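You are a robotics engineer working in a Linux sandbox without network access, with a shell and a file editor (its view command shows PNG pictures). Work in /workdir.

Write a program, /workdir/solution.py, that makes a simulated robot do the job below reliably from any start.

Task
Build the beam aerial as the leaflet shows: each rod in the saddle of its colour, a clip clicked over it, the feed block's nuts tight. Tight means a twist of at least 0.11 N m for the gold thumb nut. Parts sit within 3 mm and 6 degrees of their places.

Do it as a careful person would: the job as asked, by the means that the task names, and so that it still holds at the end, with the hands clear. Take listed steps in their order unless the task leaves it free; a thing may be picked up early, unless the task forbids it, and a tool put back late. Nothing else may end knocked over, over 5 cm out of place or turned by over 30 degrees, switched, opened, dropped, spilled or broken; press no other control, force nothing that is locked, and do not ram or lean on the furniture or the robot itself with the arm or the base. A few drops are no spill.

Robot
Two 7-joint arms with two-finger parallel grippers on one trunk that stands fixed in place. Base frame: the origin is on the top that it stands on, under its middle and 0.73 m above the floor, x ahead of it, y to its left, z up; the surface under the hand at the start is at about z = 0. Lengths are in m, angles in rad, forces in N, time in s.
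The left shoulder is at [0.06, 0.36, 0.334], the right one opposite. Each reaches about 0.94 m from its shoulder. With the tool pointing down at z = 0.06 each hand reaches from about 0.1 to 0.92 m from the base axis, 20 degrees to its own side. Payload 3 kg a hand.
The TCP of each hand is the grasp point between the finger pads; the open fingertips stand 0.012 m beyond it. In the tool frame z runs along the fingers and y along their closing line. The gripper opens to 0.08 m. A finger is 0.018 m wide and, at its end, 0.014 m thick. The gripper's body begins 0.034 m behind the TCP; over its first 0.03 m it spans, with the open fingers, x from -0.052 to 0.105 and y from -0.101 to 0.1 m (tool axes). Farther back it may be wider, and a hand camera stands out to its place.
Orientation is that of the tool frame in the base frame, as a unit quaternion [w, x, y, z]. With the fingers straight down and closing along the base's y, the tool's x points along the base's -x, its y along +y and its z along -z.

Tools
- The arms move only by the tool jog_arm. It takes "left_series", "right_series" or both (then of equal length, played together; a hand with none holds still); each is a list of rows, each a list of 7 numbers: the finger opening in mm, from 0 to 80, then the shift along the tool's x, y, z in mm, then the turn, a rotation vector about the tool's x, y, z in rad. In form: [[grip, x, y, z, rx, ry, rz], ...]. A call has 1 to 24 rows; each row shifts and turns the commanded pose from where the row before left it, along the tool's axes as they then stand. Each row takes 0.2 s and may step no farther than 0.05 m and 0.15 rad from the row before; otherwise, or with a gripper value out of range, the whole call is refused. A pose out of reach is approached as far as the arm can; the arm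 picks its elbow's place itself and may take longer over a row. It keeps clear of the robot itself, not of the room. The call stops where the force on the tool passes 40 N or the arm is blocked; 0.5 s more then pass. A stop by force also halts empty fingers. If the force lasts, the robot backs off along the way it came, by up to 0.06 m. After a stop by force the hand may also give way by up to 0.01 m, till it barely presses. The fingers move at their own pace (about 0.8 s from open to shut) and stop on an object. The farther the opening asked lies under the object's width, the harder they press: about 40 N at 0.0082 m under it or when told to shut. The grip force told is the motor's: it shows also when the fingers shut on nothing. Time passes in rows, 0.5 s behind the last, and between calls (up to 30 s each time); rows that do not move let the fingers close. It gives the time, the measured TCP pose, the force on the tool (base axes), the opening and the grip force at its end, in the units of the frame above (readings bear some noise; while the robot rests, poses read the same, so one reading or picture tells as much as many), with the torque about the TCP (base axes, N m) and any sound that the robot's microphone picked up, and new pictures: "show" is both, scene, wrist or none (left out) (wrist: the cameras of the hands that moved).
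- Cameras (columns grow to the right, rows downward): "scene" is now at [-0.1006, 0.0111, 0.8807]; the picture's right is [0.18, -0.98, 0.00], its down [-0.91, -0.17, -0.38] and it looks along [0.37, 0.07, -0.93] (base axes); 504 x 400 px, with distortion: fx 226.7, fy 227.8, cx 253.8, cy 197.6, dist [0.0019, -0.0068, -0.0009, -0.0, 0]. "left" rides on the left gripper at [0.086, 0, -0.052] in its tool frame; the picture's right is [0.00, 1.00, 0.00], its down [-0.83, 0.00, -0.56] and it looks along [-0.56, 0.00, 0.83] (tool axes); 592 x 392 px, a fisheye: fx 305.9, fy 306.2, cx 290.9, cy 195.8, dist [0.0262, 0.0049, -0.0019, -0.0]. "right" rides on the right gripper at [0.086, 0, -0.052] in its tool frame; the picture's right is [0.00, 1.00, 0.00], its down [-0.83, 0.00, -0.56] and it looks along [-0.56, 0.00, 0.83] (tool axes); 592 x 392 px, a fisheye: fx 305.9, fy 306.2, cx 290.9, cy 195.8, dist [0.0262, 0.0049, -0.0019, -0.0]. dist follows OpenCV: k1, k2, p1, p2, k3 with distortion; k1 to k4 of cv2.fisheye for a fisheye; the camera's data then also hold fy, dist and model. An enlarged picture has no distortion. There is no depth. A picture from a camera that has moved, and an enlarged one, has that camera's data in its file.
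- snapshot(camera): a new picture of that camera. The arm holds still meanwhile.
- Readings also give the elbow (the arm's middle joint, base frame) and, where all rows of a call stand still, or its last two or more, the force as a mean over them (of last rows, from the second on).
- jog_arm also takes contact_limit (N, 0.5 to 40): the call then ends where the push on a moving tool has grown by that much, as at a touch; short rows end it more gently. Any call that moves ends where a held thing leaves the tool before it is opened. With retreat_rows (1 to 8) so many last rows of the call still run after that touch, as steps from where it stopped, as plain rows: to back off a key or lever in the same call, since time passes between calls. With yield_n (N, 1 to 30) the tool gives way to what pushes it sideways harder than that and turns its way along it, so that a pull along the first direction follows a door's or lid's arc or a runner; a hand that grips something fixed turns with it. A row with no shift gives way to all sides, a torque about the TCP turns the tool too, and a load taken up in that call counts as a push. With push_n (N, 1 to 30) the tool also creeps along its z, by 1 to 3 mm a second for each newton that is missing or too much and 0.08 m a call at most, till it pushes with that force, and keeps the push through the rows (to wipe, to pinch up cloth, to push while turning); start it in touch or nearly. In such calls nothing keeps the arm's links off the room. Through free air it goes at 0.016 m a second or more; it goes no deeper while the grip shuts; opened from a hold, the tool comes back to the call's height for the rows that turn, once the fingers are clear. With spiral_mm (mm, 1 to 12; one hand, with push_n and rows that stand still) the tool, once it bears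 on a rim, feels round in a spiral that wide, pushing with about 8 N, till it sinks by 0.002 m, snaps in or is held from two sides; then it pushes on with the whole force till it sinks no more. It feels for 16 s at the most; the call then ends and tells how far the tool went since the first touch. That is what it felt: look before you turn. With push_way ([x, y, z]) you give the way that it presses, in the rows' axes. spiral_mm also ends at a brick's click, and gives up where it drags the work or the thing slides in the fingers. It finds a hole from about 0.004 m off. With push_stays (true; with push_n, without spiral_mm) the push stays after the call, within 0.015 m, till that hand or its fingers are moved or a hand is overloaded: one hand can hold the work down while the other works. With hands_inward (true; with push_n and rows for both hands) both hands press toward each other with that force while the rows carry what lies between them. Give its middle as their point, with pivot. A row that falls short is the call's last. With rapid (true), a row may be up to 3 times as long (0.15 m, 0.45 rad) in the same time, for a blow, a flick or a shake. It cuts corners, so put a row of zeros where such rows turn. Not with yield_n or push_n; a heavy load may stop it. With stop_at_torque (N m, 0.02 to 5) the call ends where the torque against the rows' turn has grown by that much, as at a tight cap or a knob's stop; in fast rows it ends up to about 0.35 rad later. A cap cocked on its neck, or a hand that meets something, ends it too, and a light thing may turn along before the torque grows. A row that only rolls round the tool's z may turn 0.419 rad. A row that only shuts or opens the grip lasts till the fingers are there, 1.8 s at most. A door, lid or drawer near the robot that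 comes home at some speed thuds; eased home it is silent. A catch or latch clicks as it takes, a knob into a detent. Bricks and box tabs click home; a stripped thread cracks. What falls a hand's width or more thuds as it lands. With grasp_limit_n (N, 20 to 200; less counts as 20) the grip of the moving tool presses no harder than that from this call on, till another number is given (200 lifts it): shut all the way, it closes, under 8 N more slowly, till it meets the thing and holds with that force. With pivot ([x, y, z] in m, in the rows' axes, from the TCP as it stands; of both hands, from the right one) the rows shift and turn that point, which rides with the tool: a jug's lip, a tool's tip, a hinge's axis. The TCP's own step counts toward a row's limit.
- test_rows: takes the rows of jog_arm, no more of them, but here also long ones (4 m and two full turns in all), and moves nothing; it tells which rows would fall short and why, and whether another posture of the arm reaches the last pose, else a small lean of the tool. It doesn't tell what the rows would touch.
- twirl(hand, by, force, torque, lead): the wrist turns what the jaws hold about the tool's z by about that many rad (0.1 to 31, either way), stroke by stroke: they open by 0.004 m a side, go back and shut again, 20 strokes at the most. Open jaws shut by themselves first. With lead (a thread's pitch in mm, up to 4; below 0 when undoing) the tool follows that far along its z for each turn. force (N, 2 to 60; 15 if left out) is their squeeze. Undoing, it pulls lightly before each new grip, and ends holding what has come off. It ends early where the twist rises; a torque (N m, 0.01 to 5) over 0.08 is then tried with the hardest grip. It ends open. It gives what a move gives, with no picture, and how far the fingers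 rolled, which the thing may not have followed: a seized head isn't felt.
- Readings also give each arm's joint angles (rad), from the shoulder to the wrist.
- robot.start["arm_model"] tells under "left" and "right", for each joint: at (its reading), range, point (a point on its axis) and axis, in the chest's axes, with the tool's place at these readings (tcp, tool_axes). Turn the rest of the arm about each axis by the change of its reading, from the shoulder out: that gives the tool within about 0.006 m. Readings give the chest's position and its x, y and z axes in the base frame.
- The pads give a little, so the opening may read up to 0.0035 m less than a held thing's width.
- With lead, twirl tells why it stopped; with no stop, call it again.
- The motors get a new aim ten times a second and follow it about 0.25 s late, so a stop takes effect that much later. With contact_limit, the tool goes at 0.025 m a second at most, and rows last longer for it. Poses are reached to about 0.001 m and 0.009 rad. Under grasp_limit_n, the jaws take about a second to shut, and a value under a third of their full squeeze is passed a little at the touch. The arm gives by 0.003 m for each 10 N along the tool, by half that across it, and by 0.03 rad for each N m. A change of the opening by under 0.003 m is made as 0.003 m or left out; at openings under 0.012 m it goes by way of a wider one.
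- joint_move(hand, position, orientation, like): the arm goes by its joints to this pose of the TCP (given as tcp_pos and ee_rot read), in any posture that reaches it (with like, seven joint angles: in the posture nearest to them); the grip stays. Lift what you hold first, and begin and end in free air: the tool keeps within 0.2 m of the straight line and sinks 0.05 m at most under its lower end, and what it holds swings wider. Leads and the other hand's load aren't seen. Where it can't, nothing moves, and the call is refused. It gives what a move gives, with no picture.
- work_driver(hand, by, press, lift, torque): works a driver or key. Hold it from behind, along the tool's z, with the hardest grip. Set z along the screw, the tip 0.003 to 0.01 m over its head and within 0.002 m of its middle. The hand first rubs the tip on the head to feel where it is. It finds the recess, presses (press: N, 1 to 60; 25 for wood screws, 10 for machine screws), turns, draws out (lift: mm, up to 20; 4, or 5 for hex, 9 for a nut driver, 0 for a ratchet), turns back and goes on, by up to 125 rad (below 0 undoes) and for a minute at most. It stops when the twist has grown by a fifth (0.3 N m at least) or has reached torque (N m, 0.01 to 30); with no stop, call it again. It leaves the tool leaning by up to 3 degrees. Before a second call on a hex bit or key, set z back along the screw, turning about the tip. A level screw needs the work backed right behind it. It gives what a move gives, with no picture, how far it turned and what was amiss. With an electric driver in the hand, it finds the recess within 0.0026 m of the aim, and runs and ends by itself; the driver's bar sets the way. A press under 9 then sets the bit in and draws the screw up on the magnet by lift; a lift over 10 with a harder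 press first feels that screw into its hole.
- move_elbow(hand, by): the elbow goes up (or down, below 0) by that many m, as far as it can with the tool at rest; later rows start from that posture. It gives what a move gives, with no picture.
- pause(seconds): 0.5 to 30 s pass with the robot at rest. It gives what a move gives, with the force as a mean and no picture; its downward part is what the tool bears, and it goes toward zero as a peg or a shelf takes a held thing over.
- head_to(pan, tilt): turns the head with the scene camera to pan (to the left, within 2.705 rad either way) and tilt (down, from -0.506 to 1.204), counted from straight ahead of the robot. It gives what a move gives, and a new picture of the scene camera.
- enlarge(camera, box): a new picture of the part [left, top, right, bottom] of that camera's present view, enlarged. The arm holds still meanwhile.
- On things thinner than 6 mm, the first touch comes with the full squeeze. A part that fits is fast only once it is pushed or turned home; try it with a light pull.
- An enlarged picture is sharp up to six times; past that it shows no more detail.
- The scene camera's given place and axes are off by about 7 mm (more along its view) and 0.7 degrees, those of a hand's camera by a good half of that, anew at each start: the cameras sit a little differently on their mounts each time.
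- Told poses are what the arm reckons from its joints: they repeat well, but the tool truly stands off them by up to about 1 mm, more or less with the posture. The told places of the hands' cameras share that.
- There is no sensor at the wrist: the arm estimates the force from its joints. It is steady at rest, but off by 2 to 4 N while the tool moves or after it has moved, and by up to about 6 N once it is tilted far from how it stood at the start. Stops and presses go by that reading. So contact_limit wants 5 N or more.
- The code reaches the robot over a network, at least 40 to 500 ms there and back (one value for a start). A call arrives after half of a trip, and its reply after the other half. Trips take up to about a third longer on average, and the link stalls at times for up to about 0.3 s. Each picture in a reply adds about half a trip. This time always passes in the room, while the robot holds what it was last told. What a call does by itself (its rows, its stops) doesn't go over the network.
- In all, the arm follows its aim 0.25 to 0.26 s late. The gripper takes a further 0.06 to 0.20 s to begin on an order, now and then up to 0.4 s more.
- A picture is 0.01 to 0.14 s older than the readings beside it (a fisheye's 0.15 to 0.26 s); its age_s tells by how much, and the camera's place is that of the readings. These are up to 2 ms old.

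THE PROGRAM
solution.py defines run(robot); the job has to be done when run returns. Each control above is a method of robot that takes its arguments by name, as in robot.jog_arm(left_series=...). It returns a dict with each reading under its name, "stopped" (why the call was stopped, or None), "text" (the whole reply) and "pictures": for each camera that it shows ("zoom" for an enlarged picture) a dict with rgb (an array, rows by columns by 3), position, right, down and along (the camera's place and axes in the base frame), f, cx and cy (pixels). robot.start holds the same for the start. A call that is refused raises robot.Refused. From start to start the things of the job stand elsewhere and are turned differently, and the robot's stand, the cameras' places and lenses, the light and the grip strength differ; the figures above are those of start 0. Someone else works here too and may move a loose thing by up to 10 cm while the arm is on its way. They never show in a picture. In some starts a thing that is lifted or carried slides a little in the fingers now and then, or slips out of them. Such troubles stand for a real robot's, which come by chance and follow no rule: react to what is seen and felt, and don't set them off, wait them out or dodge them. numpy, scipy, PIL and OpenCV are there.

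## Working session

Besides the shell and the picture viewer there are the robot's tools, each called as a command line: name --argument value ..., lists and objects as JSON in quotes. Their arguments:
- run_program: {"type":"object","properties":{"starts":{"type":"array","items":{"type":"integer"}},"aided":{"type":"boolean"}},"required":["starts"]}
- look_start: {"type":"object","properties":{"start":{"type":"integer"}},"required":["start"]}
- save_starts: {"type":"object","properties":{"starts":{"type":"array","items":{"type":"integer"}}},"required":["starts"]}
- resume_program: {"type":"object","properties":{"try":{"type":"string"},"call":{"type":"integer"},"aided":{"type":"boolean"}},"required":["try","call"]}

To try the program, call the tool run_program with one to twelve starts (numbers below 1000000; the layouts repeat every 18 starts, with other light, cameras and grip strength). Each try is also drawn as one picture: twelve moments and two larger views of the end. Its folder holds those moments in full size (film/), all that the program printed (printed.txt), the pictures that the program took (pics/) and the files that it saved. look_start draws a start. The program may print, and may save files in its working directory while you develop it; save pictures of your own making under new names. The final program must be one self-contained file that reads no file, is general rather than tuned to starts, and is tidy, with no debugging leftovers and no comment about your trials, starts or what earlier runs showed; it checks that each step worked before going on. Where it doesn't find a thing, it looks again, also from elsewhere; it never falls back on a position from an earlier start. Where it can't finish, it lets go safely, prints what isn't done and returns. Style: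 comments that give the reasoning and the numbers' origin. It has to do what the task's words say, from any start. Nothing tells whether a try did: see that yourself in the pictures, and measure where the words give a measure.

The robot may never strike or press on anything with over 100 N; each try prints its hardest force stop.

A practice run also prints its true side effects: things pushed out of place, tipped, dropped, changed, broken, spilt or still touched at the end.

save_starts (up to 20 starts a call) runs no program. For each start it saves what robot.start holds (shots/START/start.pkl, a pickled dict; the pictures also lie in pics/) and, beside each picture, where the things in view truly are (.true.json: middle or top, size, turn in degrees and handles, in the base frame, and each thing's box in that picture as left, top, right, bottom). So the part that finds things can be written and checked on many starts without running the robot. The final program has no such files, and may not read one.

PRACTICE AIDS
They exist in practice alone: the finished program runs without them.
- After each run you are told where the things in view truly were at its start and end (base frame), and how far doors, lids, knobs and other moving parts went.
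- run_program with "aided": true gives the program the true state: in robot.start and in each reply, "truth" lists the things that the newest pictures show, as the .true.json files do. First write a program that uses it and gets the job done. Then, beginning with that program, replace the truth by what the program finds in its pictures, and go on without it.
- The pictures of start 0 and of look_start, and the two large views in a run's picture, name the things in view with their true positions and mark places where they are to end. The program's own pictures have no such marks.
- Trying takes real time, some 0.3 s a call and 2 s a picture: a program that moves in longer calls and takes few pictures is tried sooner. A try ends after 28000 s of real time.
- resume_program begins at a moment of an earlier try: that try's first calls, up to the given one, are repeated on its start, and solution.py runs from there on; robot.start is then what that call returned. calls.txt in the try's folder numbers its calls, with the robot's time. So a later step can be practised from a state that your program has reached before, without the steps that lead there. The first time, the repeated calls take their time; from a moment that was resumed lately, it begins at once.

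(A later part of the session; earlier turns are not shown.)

```bash
cd /workdir; cat src/i_arm.py
```

```text
# ----------------------------------------------------------------------------------------
# One arm: its readings, moves and camera.
# ----------------------------------------------------------------------------------------

class Setback(Exception):
    """A step didn't work out; it can be planned anew from how things now stand. The weight
    tells how much that counts towards giving the step up."""

    def __init__(self, what, weight=1):
        super().__init__(what)
        self.weight = weight


class Arm:
    def __init__(self, robot, hand, room):
        self.robot, self.hand, self.room, self.chain = robot, hand, room, room.chains[hand]
        self.sounds = ""  # what the microphone has picked up lately
        self.note(robot.start)
        self.aim, self.opening = self.tcp, min(self.width, 0.08)
        self.lens = robot.start["pictures"][hand]
        self.mount = inverse(self.tcp) @ View(self.lens).told
        self.fix = None  # the camera's true pose in the told one, once calibrated
        self.boom = None  # the boom's pose as this arm reckons it
        self.table = table_colour(self.lens["rgb"])
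        self.other = None
        self.park = self.joints
        self.trail = []  # the postures that the arm has come by since it was parked
        self.arrived, self.stopped = True, None  # how the last move ended
        self.load, self.grip = None, None  # the part held and its pose in the tool frame

    def note(self, reply):
        w, x, y, z = reply[self.hand + "_ee_rot"]
        self.tcp = pose(reply[self.hand + "_tcp_pos"], Rotation.from_quat([x, y, z, w]).as_matrix())
        self.width = reply[self.hand + "_gripper_width"]
        self.joints = np.array(reply[self.hand + "_joint angles"])
        self.sounds += "".join(line for line in reply.get("text", "").splitlines() if "heard" in line)
        return reply

    def outline(self):
        """Points on the hand and on what it holds, in the tool frame."""
        if self.load is None:
            return hand_points(self.opening)
        return np.vstack([hand_points(self.width), carry(self.grip, SKINS[self.load.kind][::4])])

    def solids(self):
        """The hand as its own camera sees it: shapes and poses."""
        halves = [self.tcp, self.tcp @ turn(z=np.pi)]
        return ([(HALF_HAND[:3], T @ shift(y=self.width / 2)) for T in halves]
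                + [(HALF_HAND[3:], T) for T in halves])

    def choose_park(self):
        """The idle arm waits high up and as far round to its own side as the wall allows. There
        it is out of the other arm's way and out of the head's view of the bench."""
        for azimuth in np.arange(80, -61, -10) * DEG * np.sign(self.chain.shoulder[1]):
            at = self.chain.shoulder * [1, 1, 0] + carry(turn(z=azimuth), (0.4, 0, 0.72))
            T = downward(at, azimuth + np.pi / 2)
            found = self.room.wall_gap(carry(T, HAND_POINTS)).min() > 0.06 and self.posture(T)
            if found:
                self.park = found[1]
                return

    def link_gap(self, joints, other_joints):
        """The room left round the links from the elbow on, for a stack of postures. They stay
        above all that lies on the bench."""
        first, second, radius = self.chain.links(joints)
        link = np.array([2, 2, 3, 3, 3, 3, 4, 4, 5, 5])
        share = np.array([0, 1, 0, 0.25, 0.5, 0.75, 0, 1, 0, 1])[:, None]
        points = first[:, link] + share * (second - first)[:, link]
        others = self.other.chain.links(other_joints)
        gap = (np.minimum(self.room.gap(points, others), points[..., 2] - 0.04) - radius[link]).min(1)
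        # joint_move keeps the wrist's middle 0.22 m from the axis of the other shoulder.
        wrists = (first[:, 4] + second[:, 4]) / 2
        return np.minimum(gap, capsule_gap(wrists, others[0][1:2], others[1][1:2], 0.222))

    def posture(self, T, ways=(), spare=0.08):
        """The easiest posture at T from which the arm can follow each way, a list of poses,
        while the other arm is parked. Gives its cost and the joints at the first way's end."""
        chain = self.chain

        def ranked(lasts):
            found = chain.postures(T, lasts)
            found = found[chain.spare(found) > spare]
            strain = chain.strain(found)
            found, strain = found[strain < 5], strain[strain < 5]
            gap = self.link_gap(found, self.other.park) if len(found) else strain
            cost = strain + 0.5 * ramp(gap, 0.03, 0)
            return [(cost[k], found[k]) for k in np.argsort(cost) if gap[k] > 0]

        coarse = ranked(np.arange(chain.low[6], chain.high[6], 4 * DEG))
        if not coarse:
            return None
        fine = ranked(coarse[0][1][6] + np.linspace(-3, 3, 25) * DEG)
        for cost, joints in fine[:1] + coarse[2:14:4]:
            ends = [self.traced(joints, T, way, spare) for way in ways or [[]]]
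            if all(end is not None for end in ends):
                return cost, ends[0]
        return None

    def traced(self, joints, T, way, spare):
        """The joints after jogging from T along the way, or None if something is in the way."""
        passed = [joints]
        for A, B in zip([T, *way], way):
            for step in between(A, B, 0.05, 0.3):
                passed.append(self.chain.follow(passed[-1], step))
                if passed[-1] is None or self.chain.spare(passed[-1]) < spare / 2:
                    return None
        passed = np.array(passed)
        clear = self.link_gap(passed, self.other.park).min() > 0
        return passed[-1] if clear and (not way or self.chain.agility(passed).min() > 0.11) else None

    def route(self, goal, seed=0):
        """Postures that lead to the goal on straight lines in joint space, high enough over the
        bench and clear of the big things, or None."""
        outline, other = self.outline(), self.other.chain.links(self.other.joints)

        def gap(path):
            tools = self.chain.forward(path)[0]
            points = outline @ tools[:, :3, :3].transpose(0, 2, 1) + tools[:, None, :3, 3]
            height = points[..., 2].min(1) - 0.08
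            return np.min([height, self.room.gap(points, other).min(1),
                           self.link_gap(path, self.other.joints)], 0)

        def clear(a, b):
            share = np.linspace(0, 1, int(np.abs(b - a).max() / 0.1) + 6)[:, None]
            # 15 mm to spare, but for the first and last stretch if an end has less.
            need = np.minimum(0.015, np.minimum(ends[0] + 0.02 * norm(a + share * (b - a) - start),
                                                ends[1] + 0.02 * norm(a + share * (b - a) - goal)))
            return all((gap((a + share * (b - a))[k::3]) > need[k::3] - 0.004).all() for k in range(3))

        start = self.joints
        ends = gap(np.array([start, goal]))
        if not seed and clear(start, goal):
            return [goal]
        rng = np.random.default_rng(seed)
        vias = start + rng.uniform(0, 1, (400, 1)) * (goal - start)
        vias += rng.normal(0, 1, vias.shape) * rng.uniform(0.05, 0.7, (400, 1))
        vias = vias.clip(self.chain.low + 0.1, self.chain.high - 0.1)
        vias = vias[np.argsort(norm(vias - start) + norm(vias - goal))]
        tilts = self.chain.forward(np.vstack([start, goal, vias]))[0][:, 2, 2]
        vias = vias[tilts[2:] < tilts[:2].max() + 0.25]  # The hand keeps pointing down.
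        vias = vias[gap(vias) > 0.02]
        firsts, lasts = [], []
        for via in vias:
            onward, back = clear(start, via), clear(via, goal)
            if onward and back:
                return [via, goal]
            firsts += [via] * onward
            lasts += [via] * back
        for first, last in itertools.product(firsts[:12], lasts[:12]):
            if clear(first, last):
                return [first, last, goal]
        return None

    def swing(self, joints, again=True):
        """Goes to a posture on the straight line in joint space, and tells whether that was allowed.
        Where that line takes the tool 0.2 m off the straight line in space, or 0.05 m under its
        lower end, joint_move would pick a way of its own; so such a line is gone in halves."""
        start = self.joints
        tools = self.chain.forward(np.linspace(start, joints, 15))[0]
        T, path, halves = tools[-1], tools[:, :3, 3], ((start + joints) / 2, joints)
        if (norm(path - np.linspace(path[0], path[-1], 15)).max() > 0.16
                or path[:, 2].min() < path[[0, -1], 2].min() - 0.03):
            return all(self.swing(half, again) for half in halves)
        try:
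            reply = self.note(self.robot.joint_move(
                hand=self.hand, position=T[:3, 3].tolist(), like=joints.tolist(),
                orientation=np.roll(Rotation.from_matrix(T[:3, :3]).as_quat(), 1).tolist()))
        except self.robot.Refused:
            return again and all(self.swing(half, False) for half in halves)
        self.trail.append(start)
        self.arrived = not reply["stopped"] and apart(self.tcp, T)[0] < 0.005
        self.aim = T if self.arrived else self.tcp
        self.check_load()
        if not self.arrived:
            raise Setback(f"the {self.hand} arm was stopped: {reply['stopped']}")
        return True

    def travel(self, joints):
        """Parks the other arm and goes to the posture, if need be by way of its own park."""
        self.other.retire()
        if not self.move_to(joints):
            self.retire()
            if not self.move_to(joints):
                raise Setback(f"no way for the {self.hand} arm")

    def retire(self):
        """Goes to the park. Where it finds no way there, it first goes back as it came."""
        trail = self.trail[:]
        while not self.move_to(self.park):
            if not (trail and self.swing(trail.pop())):
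                raise Setback(f"no way back for the {self.hand} arm")
        self.trail.clear()

    def stands_at(self, joints):
        """Joints 1 and 3 can make up for each other, so it is the links that count."""
        here, there = (self.chain.forward(q) for q in (self.joints, joints))
        return np.abs(here[0] - there[0]).max() < 0.012 and norm(here[1] - there[1]).max() < 0.02

    def is_near(self, T):
        distance, angle = apart(self.tcp, T)
        return distance < 0.025 and angle < 16 * DEG

    def move_to(self, joints):
        """Tells whether the arm got there."""
        if self.stands_at(joints):
            return True
        self.rise()
        routes = (self.route(joints, seed) for seed in range(3))
        return any(route and all(self.swing(via) for via in route) for route in routes)

    def check_load(self):
        """The thinnest hold, on a rod's shaft, is 6 mm wide."""
        if self.load and self.width < 2 * MM:
            self.room.parts.remove(self.load)
            self.load = None
            raise Setback("the part slipped out of the fingers")

    def rise(self):
        above = raised(self.aim, self.outline())
        if above[2, 3] - self.aim[2, 3] > 0.008:
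            self.go(above)

    def go(self, *poses, step=0.035, opening=None, still=0, **more):
        """Jogs through the poses, then stands for some rows. Gives the reply; self.arrived
        tells whether the tool got there."""
        if opening is not None:
            self.opening = opening
        moves = []
        for goal in poses:
            for T in between(self.aim, goal, step, 0.12):
                move = inverse(self.aim) @ T
                moves.append([*move[:3, 3] / MM, *rotvec(move)])
                self.aim = T
        rows = [[float(v) for v in (self.opening / MM, *move)] for move in moves + [[0] * 6] * still]
        for first in range(0, len(rows), 24):  # A call takes 24 rows at the most.
            reply = self.note(self.robot.jog_arm(
                **{self.hand + "_series": rows[first:first + 24]}, **more))
            if reply["stopped"]:
                break
        distance, angle = apart(self.aim, self.tcp)
        self.stopped = reply["stopped"]
        self.arrived = not self.stopped and distance < 2.5 * MM and angle < 1.5 * DEG
        if not self.arrived:
            self.aim = self.tcp  # Rows go on from where the arm stopped.
        self.check_load()
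        return reply

    def press(self, force, **more):
        """Pushes straight down and eases off again. Gives the tool's pose under the push."""
        self.go(still=8, push_n=force, push_way=(-self.aim[2, :3]).tolist(), **more)
        pressed = self.tcp
        if not self.stopped:  # A stop has taken the push off already.
            # The arm gives by 0.3 mm to the N, so its aim has gone that much deeper than the tool.
            self.aim = shift(z=-0.3 * MM * force) @ pressed
            self.go(shift(z=-0.5 * MM) @ pressed, step=3 * MM)
        self.aim = self.tcp
        return pressed

    def jaws(self, opening):
        return self.go(opening=opening, still=1)

    def camera_at(self, T):
        """The hand's camera as it would stand with the tool at T."""
        told = T @ self.mount
        axes = dict(zip(("right", "down", "along", "position"), told[:3].T))
        return View({**self.lens, **axes}, self.fix)

    def look(self, points=None):
        """A picture, enlarged round the points if any are given."""
        if points is None:
            return View(self.robot.snapshot(camera=self.hand)["pictures"][self.hand], self.fix)
        return enlarged(self.robot, self.hand, self.camera_at(self.tcp), points, self.fix)


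def enlarged(robot, camera, view, points, fix):
    """A new, square picture of the part of the view that shows the points."""
    pixels = view.project(points)
    low, high = pixels.min(0), pixels.max(0)
    half = np.clip((high - low).max() / 2, view.size[0] / 20, view.size.min() / 2)
    middle = np.clip((low + high) / 2, half, view.size - half)
    frame = [int(v) for v in (*middle - half, *middle + half)]
    return View(robot.enlarge(camera=camera, box=frame)["pictures"]["zoom"], fix)
```

```bash
cd /workdir; cat src/j_plan.py
```

```text
# ----------------------------------------------------------------------------------------
# Planning the next move of a part. A part that can be taken from straight above goes to its
# seat. One that lies awkwardly is first moved to open bench; one on its side is tipped upright;
# one that the fingers can't get at, as under the aerial, is raked out with a rod.
# ----------------------------------------------------------------------------------------

SIZE = {kind: np.ptp(corners, axis=0) for kind, corners in CORNERS.items()}
PLAY = 10 * MM  # how much wider than the part the jaws open
# A rod's slope in the fingers is unsure by 2 degrees. So a rake's tip is first pressed on the bench,
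# which turns the rod between the pads, and then lifted by this much: it would stick if it dragged.
DIP = shift(z=-4 * MM)


class Grasp:
    """A way to take a resting part. gripped is the part's pose once the jaws have shut. If it
    were set down on the same spot, the tool would end at down and the part at rest."""

    def __init__(self, cost, tool, width, opening, gripped, down=None, rest=None):
        self.cost, self.tool, self.width, self.opening = cost, tool, width, min(opening, 0.08)
        self.gripped = gripped
        self.down = tool if down is None else down
        self.rest = gripped if rest is None else rest
        self.grip = inverse(tool) @ gripped


def fitting_grasps(kind, P):
    """Grasps from above, with the fingertips high enough to clear the seat. The block is taken
    beside its rods, across its width; the others across their x. A slight lean keeps the wrist
    off the shoulder where a saddle stands close before it."""
    if P[2, 2] < 0.9:
        return
    if kind == "block":
        places = [((x, 0, 8), yaw, 0, 28) for x in (-22, 22) for yaw in (90, 270)]
    elif kind == "nut":
        places = [((0, 0, 9), yaw, 0, 17.5) for yaw in range(0, 360, 30)]
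    else:
        height, width = (10.5, 27) if kind == "clip" else (12.5, 14)
        places = [((0, 0, height), yaw, lean, width) for lean in (0, 14, -14) for yaw in (0, 180)]
    for at, yaw, lean, width in places:
        # It leans about a line 8 mm beyond the TCP, where the pads bear.
        tool = downward(np.array(at) * MM, yaw * DEG) @ about(8 * MM * UP, (0, lean * DEG, 0))
        tool = shift(z=abs(lean) / 10 * MM) @ tool
        yield Grasp(abs(lean) / 35, P @ tool, width * MM, width * MM + PLAY, P)


def tipping_grasps(kind, P):
    """Grasps that turn a clip or nut by a quarter towards upright. The hand can lean 50 degrees
    with its camera up and 30 with it down before it nears the bench; the part falls the last 10."""
    if P[2, 2] > 0.9 or kind not in ("clip", "nut"):
        return
    if P[2, 2] > -0.9:
        tops = [unit(P[:3, 2] * [1, 1, 0])]
    else:
        tops = [(P @ turn(z=a * DEG))[:3, 1] for a in range(0, 360, 30 if kind == "nut" else 180)]
    middle = P[:3, 3]
    for top, lean in itertools.product(tops, (50 * DEG, -30 * DEG)):
        axis = np.cross(top, UP)
        rest = resting(kind, about(middle, 90 * DEG * axis) @ P)
        tipped = resting(kind, about(middle, 80 * DEG * axis) @ P)
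        # The TCP is 17.5 mm up both before and after, which keeps the fingertips 3 mm up.
        at = middle + (17.5 * MM - middle[2]) * UP + (17.5 * MM - rest[2, 3]) * top
        tool = downward(at, bearing(axis) + np.pi * (lean > 0)) @ turn(y=lean)
        width = np.ptp(carry(P, CORNERS[kind]) @ axis)
        yield Grasp(0.2 * (lean < 0), tool, width, width + PLAY, P, tipped @ inverse(P) @ tool, rest)


def holds(kind, P):
    """Where the jaws can hold a part just to move it: cost, place and closing line in the part's
    frame, width, the most skew in degrees, and how high up the fingertips may be (all in mm)."""
    x, y, z = np.eye(3)
    if kind == "nut" and abs(P[2, 2]) > 0.9:
        return [(0, 0 * x, spun(z, a * DEG)[0], 17.5, 0, 10) for a in range(0, 180, 15)]
    if kind == "nut":
        return [(0, 0 * x, unit(np.cross(P[2, :3], z)), 17.5, 24, 7), (0.3, 0 * x, z, 13, 24, 10)]
    if kind == "clip":  # A pad fits between its legs, so across them it is taken at one leg.
        found = [(0, 0 * x, x, 27, 24, 12)]
        found += [(0.4, s * 11 * x, line, width, 12, 12)
                  for s in (-1, 1) for line, width in ((y, 16), (z, 20.6))]
        return [hold for hold in found if abs(P[2, :3] @ hold[2]) < 0.5]
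    if kind == "block":
        return ([(0, s * 24 * x, y, 28, 12, 10) for s in (-1, 1)] + [(0.3, 0 * x, x, 68, 0, 10)]
                + [(0.4 + abs(s) / 100, s * y, x, 6, 36, 7) for s in (-74, -55, -30, 30, 55, 74)])
    end = ROD_LENGTH[kind] / 2 - 8
    return [(0, 0 * x, x, 14, 24, 11)] + [(0.2 + abs(s) / 200, s * y, x, 6, 36, 7)
                                          for s in (-end, -45, -25, 25, 45, end)]


def side_grasps(kind, P):
    """Grasps at the holds, the plainest first. Leaning and rolling keep the hand's wide body off
    the boom; a skewed grasp turns the part as the jaws shut."""
    places = holds(kind, P)
    choices = [(hold[0] + (lean / 50) ** 2 + (roll / 14) ** 2 + (skew / 24) ** 2, k, flip, lean, roll, skew)
               for k, hold in enumerate(places) for flip in (0, 180) for lean in (0, 18, 34, 48, -15, -28)
               for skew in range(-hold[4], hold[4] + 1, 12) for roll in (0, -5, 5, -9, 9, -13, 13)]
    for cost, k, flip, lean, roll, skew in sorted(choices):
        _, place, line, width, _, highest = places[k]
        at, opening = carry(P, place * MM), max((width + 0.4 * abs(skew)) * MM + PLAY, 0.018)
        # The outer edge of the lower finger, 14 mm thick, starts 2.7 mm over the bench. The upper
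        # one of a rolled hand must still come down beside the part as the jaws shut.
        if 2.7 + (14 + opening / MM / 2 + width / 2) * np.sin(abs(roll) * DEG) > highest:
            continue
        tool = (downward(at, bearing(P[:3, :3] @ line) + (flip + skew) * DEG)
                @ turn(x=roll * DEG) @ turn(y=lean * DEG) @ shift(z=-6 * MM))
        tips = carry(tool, hand_points(opening)[HAND_TRAVEL[:, 1] != 0])[:, 2].min()
        yield Grasp(cost, shift(z=2.7 * MM - tips) @ tool, width * MM, opening, about(at, skew * DEG * UP) @ P)


def end_grasps(kind, P):
    """A rod close alongside the boom leaves the hand no room across it. It is taken by the ends
    of its hub, with the fingertips 1.2 mm off the shaft; leaning, they cover 5 mm of a corner."""
    for lean, flip in itertools.product((34, 45, -28), (0, 180)) if kind in COLOURS else ():
        tool = downward(P[:3, 3], bearing(P[:3, 1]) + flip * DEG) @ turn(y=lean * DEG)
        yield Grasp(2.0, tool @ shift(z=-16.2 * MM), 22 * MM, 22 * MM + PLAY, P)


def shaft_grasps(kind, P):
    """Grasps square to the shaft of a rod, or of the block's rods, however it leans. Off the bench
    its height is less sure, so the jaws take it 4 mm deeper and open wider."""
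    level = resting(kind, lengthwise(P[:3, 3], P[:3, 1] * [1, 1, 0]))
    up = lengthwise(P[:3, 3], P[:3, 1]) @ shift(z=-4 * MM * aloft(P)) @ inverse(level)
    for grasp in side_grasps(kind, level):
        if grasp.width < 0.01 and abs(grasp.tool[:3, 1] @ level[:3, 0]) > 0.9999:
            yield Grasp(grasp.cost, up @ grasp.tool, grasp.width, grasp.opening + 6 * MM * aloft(P), P, grasp.tool, level)


def moving_grasps(kind, P):
    """All grasps that are good enough to move a part, the plainest first."""
    if aloft(P):
        return shaft_grasps(kind, P)
    return heapq.merge(side_grasps(kind, P), end_grasps(kind, P), key=lambda grasp: grasp.cost)


class Move:
    """One pick and place. Ways are lists of poses that start low and end at travel height."""

    def __init__(self, part, arm, grasp, cost, joints, way_in, way_out):
        self.part, self.arm, self.grasp, self.cost, self.joints = part, arm, grasp, cost, joints
        self.way_in, self.way_out = way_in, way_out
        self.seated = None  # the part's pose in the boom's frame, if it goes to its seat
        self.rest = self.way_down = self.way_off = None  # else its next pose on the bench
        self.next_joints = None
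        self.sweep = None  # what a rod that serves as a rake does on its way


class Sweep:
    """The tool's poses on an arc that pushes the target to the end; the ways down to the arc and up
    from it; the arm's joints before them."""

    def __init__(self, target, arc, end):
        self.target, self.arc, self.end = target, arc, end
        self.way_in = self.way_out = self.joints = None


class Planner:
    def __init__(self, room, arms, bench, barred, part, seat):
        self.room, self.arms, self.part, self.kind = room, arms, part, part.kind
        self.seat, self.bench, self.barred = seat, bench, barred
        last = max(k for k, other in enumerate(SEATS) if other.kind == part.kind)
        self.now, self.later = room.cloud(part), room.cloud(part, seats=SEATS[:last])
        self.seatings = {}

    def free(self, way, opening, cloud, margin):
        """Whether the hand can follow the way without touching the bench or what lies on it."""
        if carry(way[0], hand_points(opening))[:, 2].min() < 1.5 * MM:
            return False
        near = cloud.data[cloud.query_ball_point(way[0][:3, 3], 0.17)]
        steps = [way[0]] + [T for A, B in zip(way, way[1:]) for T in between(A, B, 0.012, 0.1)]
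        return all(hand_gap(T, opening, near) > margin for T in steps)

    def approach(self, tool, opening, P, cloud, margin):
        """The open hand's way up from a part at P: back along the fingers first, or straight."""
        if hand_gap(tool, opening, carry(P, SKINS[self.kind])) < 1 * MM:
            return None
        for back in (0.025, 0.0) if tool[2, 2] > -0.99 else (0.0,):
            way = [tool, tool @ shift(z=-back)]
            way.append(raised(way[-1], hand_points(opening)))
            if self.free(way, opening, cloud, margin):
                return way
        return None

    def carried(self, grasp):
        return np.vstack([hand_points(grasp.width), carry(grasp.grip, CORNERS[self.kind])])

    def departure(self, grasp, P, cloud, margin):
        """The way out with the part at P: straight up, or first level out from under the boom, with a
        turn if the part is hemmed in."""
        held = carry(grasp.grip, SKINS[self.kind])
        at_rest = cloud.query(carry(P, SKINS[self.kind]))[0].min()
        # Between two skins the distance reads up to 2.5 mm too long. What lies on top is free.
        need = 0 if P is self.part.pose and aloft(P) else min(margin + 2.5 * MM, at_rest - 0.5 * MM)
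        low = shift(z=3 * MM) @ grasp.tool
        for spin, length in itertools.product((0, 20, -20, 40, -40), (0, 0.025, 0.05, 0.08, 0.12)):
            for a in range(0, 360 if length else 1, 30):
                slide = length * (self.room.boom @ turn(z=a * DEG))[:3, 0]
                out = pose(slide) @ about(low[:3, 3], spin * DEG * UP) @ low
                passed = itertools.chain(
                    (shift(z=z * MM) @ out for z in (36, 24, *range(0, 80, 4))),
                    (T for B in [out] for T in between(low, B, 0.004, 0.03)))
                if all(cloud.query(carry(T, held), distance_upper_bound=0.02)[0].min() > need
                       for T in passed):
                    way = [low, out, raised(out, self.carried(grasp))]
                    if self.free(way, grasp.width, cloud, min(margin, 2 * MM)):
                        return way
        return None

    def reach(self, arm, ways, outlines, easy):
        """The arm's cost and joints for ways that begin at one pose, or None. Where easy, with
        enough in hand that a part some mm off its place can still be reached."""
        other = arm.other.chain.links(arm.other.park)
        for way, outline in zip(ways, outlines):
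            points = np.vstack([carry(T, wary(outline)) for T in way])
            if self.room.gap(points, other).min() < 0.012 * easy:
                return None
        found = arm.posture(ways[0][0], [way[1:] for way in ways], 0.2 if easy else 0.12)
        return found if found and found[0] < (1.0 if easy else 3.0) else None

    def takes(self, grasp, P, arms, margin, easy=False, later=False):
        """A move for each of the arms that can take the part at P with the grasp, now or when the
        part's turn has come."""
        cloud = self.later if later else self.now
        way_in = self.approach(grasp.tool, grasp.opening, P, cloud, margin)
        if way_in is None:
            return []
        arms = [arm for arm in arms if norm(grasp.tool[:3, 3] - arm.chain.shoulder) < 0.95
                and not self.barred(arm, grasp.tool)]
        arms = [arm for arm in arms if self.reach(arm, [way_in], [hand_points(grasp.opening)], easy)]
        way_out = arms and self.departure(grasp, P, cloud, margin)
        if not way_out or self.view_of(arms[0], way_in[-1], P) < 0.5:
            return []
        moves = []
        for arm in arms:
            found = self.reach(arm, [way_in, way_out], [hand_points(grasp.opening), self.carried(grasp)], easy)
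            if found:
                # Time counts a little: a rad of travel takes 1.5 s.
                cost = grasp.cost + found[0] + 0.1 * np.abs(found[1] - arm.joints).max()
                cost += 0.4 * (not arm.other.stands_at(arm.other.park)) - 0.3 * arm.is_near(way_in[-1])
                moves.append(Move(self.part, arm, grasp, cost, found[1], way_in, way_out))
        return moves

    def view_of(self, arm, T, P):
        """The share of the part that the camera would see with the tool at T."""
        view, points = arm.camera_at(T), carry(P, SKINS[self.kind][::5])
        things = [(SHAPES[kind], T) for kind, T in self.room.things(self.part)
                  if kind == "boom" or T[2, 3] > 0.03]
        return np.mean(view.shows(view.project(points)) & ~hidden(view.eye, points, things))

    def seating(self, arm, grip):
        """The easiest way for the arm to hold the part over its seat: cost, joints and pose."""
        if self.kind == "nut":  # round, so any grip comes to the same
            grip = inverse(downward(inverse(grip)[:3, 3], 0))
        key = arm.hand, tuple(np.round(grip, 3).ravel())
        if key not in self.seatings:
            found = []
            for yaw in range(0, 360, 90 if self.kind == "nut" else 180):
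                tool = self.room.boom @ self.seat.pose @ turn(z=yaw * DEG) @ inverse(grip)
                outline = np.vstack([hand_points(0.04), carry(grip, CORNERS[self.kind])])
                reach = not self.barred(arm, tool) and self.reach(
                    arm, [[tool, raised(tool, outline)]], [outline], False)
                if reach and reach[0] < 1.5:
                    found.append((*reach, tool))
            self.seatings[key] = found
        return self.seatings[key]

    def fittings(self, P, arms, margin, easy=False):
        """Moves that take the part from P to its seat."""
        for grasp in fitting_grasps(self.kind, P):
            able = [arm for arm in arms if self.seating(arm, grasp.grip)]
            for move in self.takes(grasp, P, able, margin, easy, easy) if able else []:
                cost, move.next_joints, tool = min(
                    self.seating(move.arm, grasp.grip),
                    key=lambda found: found[0] + 0.1 * np.abs(found[1] - move.joints).max())
                move.cost += cost + 0.1 * np.abs(move.next_joints - move.joints).max()
                move.seated = inverse(self.room.boom) @ tool @ grasp.grip
                yield move

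    def ready(self, P, arms):
        """Whether one of the arms can easily get the part further from P."""
        tippings = (self.takes(grasp, P, arms, 8 * MM, True, True) for grasp in tipping_grasps(self.kind, P))
        return any(self.fittings(P, arms, 8 * MM, True)) or any(tippings)

    def stage(self, move):
        """Finds the move a spot on the bench from which the part is ready to go on, if
        possible in the same hand. Tells whether there is one."""
        arm, grasp = move.arm, move.grasp
        here, goal = grasp.rest[:3, 3] * [1, 1, 0], (self.room.boom @ self.seat.pose)[:3, 3]
        spots = self.bench.spots()
        # The hand wants about 0.13 m from tall things and 0.09 m from other parts, and an arm
        # is at ease about 0.5 m from its shoulder.
        tall = self.later.data[:, 2] > 0.025
        to_tall, to_low = (cKDTree(self.later.data[some, :2]).query(spots[:, :2])[0] for some in (tall, ~tall))
        to_tall = np.minimum(to_tall, capsule_gap(spots, *self.room.trunk) - 0.03)
        effort = (0.4 * norm(spots - here) + 0.3 * norm(spots - goal)
                  + 0.6 * ramp(to_tall, 0.13, 0.03) + 0.4 * ramp(to_low, 0.09, 0.03)
                  + 2 * ramp(np.abs(norm((spots - arm.chain.shoulder)[:, :2]) - 0.52), 0.1, 0.6))
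        yaws = np.arange(-180, 180, 30) * DEG
        effort = effort[:, None] + 0.03 * np.abs(yaws)
        effort += np.random.default_rng(0).uniform(0, 0.25, effort.shape)  # for variety early on
        fallback, tried = None, 0
        for index in np.argsort(effort, axis=None)[:1500]:
            level = pose(spots[index // len(yaws)], yaws[index % len(yaws)] * UP) @ pose(-here)
            rest, tool = level @ grasp.rest, level @ grasp.down
            points = carry(rest, SKINS[self.kind][::4])
            if self.later.query(points, distance_upper_bound=0.03)[0].min() < 0.025 or not self.bench.bears(points):
                continue
            way = self.approach(tool, grasp.opening, level @ grasp.down @ grasp.grip, self.now, 8 * MM)
            if way is None or self.barred(arm, tool):
                continue
            down = [tool, raised(tool, self.carried(grasp))]
            found = self.reach(arm, [down, way], [self.carried(grasp), hand_points(grasp.opening)], False)
            tried += 1
            if found and found[0] < 2:
                choice = rest, down, way, found[1]
                if self.ready(rest, [arm]):
                    fallback = choice
                    break
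                if fallback is None and self.ready(rest, [arm.other]):
                    fallback = choice
            if tried > (50 if fallback else 200):
                break
        if fallback:
            move.rest, move.way_down, move.way_off, move.next_joints = fallback
        return bool(fallback)

    def best(self, grasps, margin):
        """The cheapest move with one of the grasps that has a spot to go to."""
        moves = []
        for grasp in grasps:
            if len(moves) > 11 or (moves and grasp.cost > min(move.cost for move in moves) - 0.3):
                break
            moves += self.takes(grasp, self.part.pose, self.arms, margin)
        return next((move for move in sorted(moves, key=lambda move: move.cost)[:4]
                     if self.stage(move)), None)

    def fitting_move(self, most=3.5):
        moves = [move for move in self.fittings(self.part.pose, self.arms, 3 * MM) if move.cost < most]
        return min(moves, key=lambda move: move.cost, default=None)

    def tipping_move(self):
        return self.best(tipping_grasps(self.kind, self.part.pose), 5 * MM)

    def clearing_move(self):
        P = self.part.pose
        return self.best(moving_grasps(self.kind, P), 5 * MM) or self.best(moving_grasps(self.kind, P), 2 * MM)

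    def sweeps(self, grasp, target):
        """Arcs on which the rod's free end pushes the target out into the open, the best first.
        The rod is square to its way, so that the target doesn't slide along it, and its tip reaches
        18 mm past the target. It slopes by 17 degrees, which keeps the hand above the aerial."""
        room, at, found = self.room, target.pose[:3, 3], []
        cloud = room.cloud(self.part, target)
        held, hand = carry(grasp.grip, SKINS[self.kind][::2]), wary(hand_points(grasp.width))
        gap_at_first = min(0.015, cloud.query(at)[0] - MM)

        def clear(T):
            rod = carry(T, held)
            gaps = cloud.query(rod, distance_upper_bound=0.02)[0], capsule_gap(rod, *room.trunk), room.wall_gap(rod)
            return (np.min(gaps) > 6 * MM and room.gap(carry(T, hand)).min() > 0
                    and self.free([T], grasp.width, cloud, 5 * MM))

        for yaw, way, radius in itertools.product(range(0, 360, 15), (-1, 1), (0.07, 0.13, 0.25)):
            frame = pose(at * [1, 1, 0], yaw * DEG * UP)  # Its y points to the hand.
            behind = (way * carry(inverse(frame) @ target.pose, CORNERS[target.kind])[:, 0]).min() - 0.011
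            tip = frame @ shift(way * behind, -18 * MM, 0.5 * MM) @ turn(x=17 * DEG)
            rod = tip @ shift(y=ROD_LENGTH[self.kind] / 2 * MM)
            start = rod @ turn(z=np.pi * (inverse(grasp.grip)[1, 3] < 0)) @ inverse(grasp.grip)
            arc, end = [], at
            for length in np.arange(0, 0.24 * self.free([DIP @ start], grasp.width, cloud, 3 * MM), 0.01):
                spin = about(carry(frame, (way * behind, radius, 0)), way * length / radius * UP)
                # At 0.13 m from everything tall, a hand can take a part any way round.
                if (room.leeway(end) > 0.13 or cloud.query(carry(spin, at))[0] < gap_at_first
                        or not clear(spin @ start)):
                    break
                arc, end = arc + [spin @ start], carry(spin, at)
            gain = room.leeway(end) - room.leeway(at)
            if gain > 0.04 and self.bench.bears(end[None]):
                found.append((0.002 * len(arc) - gain, Sweep(target, arc, end)))
        return [sweep for _, sweep in sorted(found, key=lambda pair: pair[0])]

    def raking_move(self, target):
        """A move of the rod, held by one end, that sweeps the target out on its way."""
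        def way_up(grasp, tool, cloud):
            there = Grasp(0, tool, grasp.width, grasp.opening, tool @ grasp.grip)
            return self.departure(there, there.gripped, cloud, 4 * MM)

        P, after = self.part.pose, self.room.cloud(self.part, target)
        for grasp in shaft_grasps(self.kind, P):
            if abs(inverse(grasp.grip)[1, 3]) < 0.055:
                continue
            moves = self.takes(grasp, P, self.arms, 4 * MM)
            for sweep in self.sweeps(grasp, target)[:24] if moves else ():
                sweep.way_in, sweep.way_out = way_up(grasp, sweep.arc[0], self.now), way_up(grasp, sweep.arc[-1], after)
                if not (sweep.way_in and sweep.way_out):
                    continue
                way = sweep.way_in[::-1] + sweep.arc[::3] + sweep.way_out
                for move in moves:
                    found = self.reach(move.arm, [way[:1], way], [hand_points(grasp.width)] * 2, False)
                    if found and not self.barred(move.arm, sweep.arc[0]) and self.stage(move):
                        move.sweep, sweep.joints = sweep, found[1]
                        return move
        return None

    def gets_shut_in(self):
        """Whether the steps before the part's turn would make it harder to get at, or it would
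        hinder them."""
        P = self.part.pose
        if aloft(P):
            return True
        if self.room.cloud(*self.room.loose(), seats=SEATS).query(carry(P, SKINS[self.kind]))[0].min() > 0.13:
            return False

        def plainest(most, later):
            grasps = itertools.takewhile(lambda grasp: grasp.cost < most, moving_grasps(self.kind, P))
            return next((grasp.cost for grasp in grasps
                         if self.takes(grasp, P, self.arms, 5 * MM, later=later)), None)

        cost = plainest(2.5, False)
        return cost is None or plainest(max(0.6, cost + 0.2), True) is None
```

```bash
cd /workdir; cat tmp/mk.sh; cat tmp/z_log.py; cat tmp/z_stress.py; awk 'length>110 && !/print\("/ {print FILENAME": "FNR": "length}' src/*.py | wc -l; awk 'length>100 && !/print\("/ {print FILENAME": "FNR": "length}' src/*.py | wc -l; grep -n 'print(' src/*.py | cut -c1-90; python3 -m pyflakes --version; python3 -c "import pycodestyle" 
```

```text
#!/bin/sh
# usage: mk.sh extra files...  -> solution.py
cd /workdir; cat src/*.py "$@" > solution.py; python3 -c "import ast;ast.parse(open('solution.py').read())" && wc -l solution.py


import pickle, sys, time, traceback
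np.set_printoptions(precision=4, suppress=True, linewidth=200)
class Logged:
    def __init__(s, robot):
        s._r, s.start, s.Refused, s.log, s.t = robot, robot.start, robot.Refused, [], 0
        s.out = open('out.txt', 'w'); s.cpu = time.process_time()
        s.log.append(('start', {}, s._strip(robot.start)))
    def _strip(s, r):
        r = dict(r)
        if 'pictures' in r: r['pictures'] = {c: {k: v for k, v in p.items() if k != 'rgb'} for c, p in r['pictures'].items()}
        return r
    def save(s): pickle.dump(s.log, open('log.pkl', 'wb')); s.out.flush()
    def __getattr__(s, name):
        def call(**kw):
            cpu = time.process_time() - s.cpu
            try: r = getattr(s._r, name)(**kw)
            except s.Refused as e:
                s.log.append((name, kw, 'REFUSED ' + str(e))); print('   REFUSED', name, str(e)[:150]); raise
            s.t = r.get('t', s.t); s.log.append((name, kw, dict(s._strip(r), cpu=cpu))); s.cpu = time.process_time()
            if len(s.log) % 50 == 0: s.save()
            extra = [l for l in r['text'].split('\n') if not l.startswith(('left', 'right', 't:', 'chest', 'head'))]
            if extra and name != 'enlarge': print('   .', name, ' | '.join(extra)[:260])
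            return r
        return call
_run = run
def run(robot):
    global print
    robot = Logged(robot)
    import builtins
    def print(*a): builtins.print(f'[{len(robot.log) - 1} {robot.t:.0f}s]', *a, file=robot.out, flush=True)
    try: _run(robot)
    except Exception:
        print(traceback.format_exc()); builtins.print(traceback.format_exc()[-300:])
    finally:
        import resource; print('memory MB', resource.getrusage(0).ru_maxrss >> 10); robot.save()


# Practice only: lets parts fall near their seats on purpose, to try the recovery.
_build_in = Job.lower_into_seat
NAMES = dict(block='feed block', nut='thumb nut', clip='clip', **{c: c + ' aerial rod' for c in COLOURS})
def stress_build_in(self, arm, seat, seated):
    if not hasattr(self, 'rng'):
        self.rng = rng = np.random.default_rng(int(self.robot.start['pictures']['scene']['rgb'].astype(int).sum()))
        self.todo = set(rng.choice(np.arange(3, 9), 2, replace=False)) | set(rng.choice(np.arange(9, 15), 4, replace=False))
        self.todo |= {0} if rng.random() < 0.6 else set()
        self.todo |= {int(rng.integers(1, 3))} if rng.random() < 0.6 else set()
    k, rng = SEATS.index(seat), self.rng
    if k in self.todo:
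        self.todo.remove(k)
        back = arm.aim
        if rng.random() < 0.25:
            there = shift(z=LOOK_LIFT[seat.kind]) @ arm.boom @ seated @ inverse(arm.grip)
        else:
            there = pose(self.room.boom[:3, :3] @ [rng.uniform(-0.04, 0.04), rng.uniform(-0.03, 0.03), -0.02]) @ about(back[:3, 3], rng.uniform(-0.6, 0.6) * UP) @ back
        arm.go(there)
        at = (arm.tcp @ arm.grip)[:3, 3]
        arm.note(self.robot.jog_arm(**{arm.hand + '_series': [[arm.width / MM + 12, 0, 0, 0, 0, 0, 0]] * 4}))
        load, arm.load = arm.load, None
        arm.go(back, opening=arm.width); arm.go(opening=0, still=1); arm.load = load
        things = self.robot.snapshot(camera=arm.hand).get('truth') or []
        things = things['things'] if isinstance(things, dict) else things
        near = sorted((t for t in things if NAMES[seat.kind] in t['name']), key=lambda t: norm(np.array(t['centre'])[:2] - at[:2]))[:2]
        print('DROP', seat.name, carry(inverse(self.room.boom), at) / MM, [((carry(inverse(self.room.boom), t['centre']) / MM).round(), t['yaw'], t['tilt'], t['foot_top_z']) for t in near])
        arm.check_load()
    return _build_in(self, arm, seat, seated)
Job.lower_into_seat = stress_build_in
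_build = Job.build
def stress_build(self):
    while True:
        try: return _build(self)
        except Setback as e:
            seat = next(s for s in SEATS if not self.room.built(s)); print('GIVEN UP', seat.name, e.args[0])
            if seat.kind == 'block': raise
            part = Part(seat.kind, shift(z=-1) @ self.room.boom); part.seat = seat; self.room.parts.append(part)
            for s in SEATS:
                if s.needs is seat: self.sight.skip = 1; p = Part(s.kind, shift(z=-1) @ self.room.boom); p.seat = s; self.room.parts.append(p)
            for p in self.room.loose()[::-1]:
                if self.sight.missing(p.kind) < 0: self.room.parts.remove(p)
            self.known = len(self.room.parts)
Job.build = stress_build
14
74
src/k_sight.py:296:                print("doubt", kind, round(worth, 2), T[:3, 3])
src/k_sight.py:299:                print("found", kind, round(worth, 2), T[:3, 3], T[2, :3
src/k_sight.py:322:        print("aloft", kind, len(self.glimpses), len(spots), round(best
src/k_sight.py:422:        print("examine", part.kind, arm.hand, round(worth, 2), T is not
src/k_sight.py:439:            print("final", rod.kind, round(share, 2), (inverse(should) 
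src/m_job.py:159:            print("MOVE", part.kind, arm.hand, "seat" if move.seated is n
src/m_job.py:174:        print("MOVE", part.kind, arm.hand, "seat" if move.seated is not N
src/m_job.py:209:        print("raked", arm.arrived, arm.width, str(arm.stopped)[:18], len
src/m_job.py:256:        print("grasp", part.kind, arm.width, grasp.width, (arm.tcp - gras
src/m_job.py:288:        print("set down", (arm.tcp - way_down[0])[:3, 3] / MM)
src/m_job.py:305:        print("  boom", round(share, 2), ((T - arm.boom) @ seat.pose)[:3,
src/m_job.py:316:        print("  grip", round(share, 2), (inverse(arm.tcp) @ T - arm.grip
src/m_job.py:331:        print("  in place", kind, round(share, 2), (inverse(should) @ T)[
src/m_job.py:362:            print("  lowered", seat.kind, round(height / MM, 1), (arm.tcp
src/m_job.py:365:                print("  spiral", round(height / MM, 1))
src/m_job.py:405:        print("BUILT", seat.name)
src/m_job.py:431:                print(f"{seat.name}: {setback}")
src/m_job.py:447:            print(f"Stopped: {setback}")
src/m_job.py:449:    print("Not done: " + ", ".join(undone) if undone else "The aerial is 
python3.13: No module named pyflakes
Traceback (most recent call last):
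  File "<string>", line 1, in <module>
    import pycodestyle
ModuleNotFoundError: No module named 'pycodestyle'
```

```bash
cd /workdir; awk 'length>110 && !/print\("/ {print FILENAME":"FNR": "$0}' src/*.py; cat tmp/ed.py
```

```text
src/e_match.py:43:     coarse = cv2.resize((255 * saturation).astype(np.uint8), None, fx=zoom, fy=zoom, interpolation=cv2.INTER_AREA)
src/j_plan.py:107:         yield Grasp(cost, shift(z=2.7 * MM - tips) @ tool, width * MM, opening, about(at, skew * DEG * UP) @ P)
src/j_plan.py:125:             yield Grasp(grasp.cost, up @ grasp.tool, grasp.width, grasp.opening + 6 * MM * aloft(P), P, grasp.tool, level)
src/j_plan.py:234:             found = self.reach(arm, [way_in, way_out], [hand_points(grasp.opening), self.carried(grasp)], easy)
src/j_plan.py:292:         to_tall, to_low = (cKDTree(self.later.data[some, :2]).query(spots[:, :2])[0] for some in (tall, ~tall))
src/j_plan.py:305:             if self.later.query(points, distance_upper_bound=0.03)[0].min() < 0.025 or not self.bench.bears(points):
src/j_plan.py:345:         return self.best(moving_grasps(self.kind, P), 5 * MM) or self.best(moving_grasps(self.kind, P), 2 * MM)
src/j_plan.py:358:             gaps = cloud.query(rod, distance_upper_bound=0.02)[0], capsule_gap(rod, *room.trunk), room.wall_gap(rod)
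src/j_plan.py:393:                 sweep.way_in, sweep.way_out = way_up(grasp, sweep.arc[0], self.now), way_up(grasp, sweep.arc[-1], after)
src/k_sight.py:199:                 found = room.gap(carry(T, hand_points(0.08)), parked).min() > 0.02 and arm.posture(T, spare=0.2)
src/k_sight.py:374:                 found = room.gap(carry(T, hand_points(0.08)), parked).min() > 0.02 and arm.posture(T, spare=0.15)
src/k_sight.py:437:             T, share = fit(view, SHAPES[rod.kind], should, level_spread(4 * MM, 12 * DEG), blockers=room.solids(rod))
src/m_job.py:102:         unclipped = [room.built(seat.needs) for seat in SEATS[::-1] if seat.kind == "clip" and not room.built(seat)]
src/m_job.py:103:         rods = [part for part in room.loose() + unclipped if part and part.kind in COLOURS and part is not target]
def edit(p,*pairs):
    p='/workdir/src/'+p if '/' not in p else p
    s=open(p).read()
    for a,b in pairs:
        assert s.count(a)==1,(p,a,s.count(a))
        s=s.replace(a,b)
    open(p,'w').write(s)
def span(p,first,last,text):
    """Replaces from first up to (not including) last."""
    p='/workdir/src/'+p; s=open(p).read(); assert s.count(first)==1,(first,s.count(first))
    a=s.index(first); b=len(s) if last is None else s.index(last,a+1)
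    open(p,'w').write(s[:a]+text+s[b:])
```

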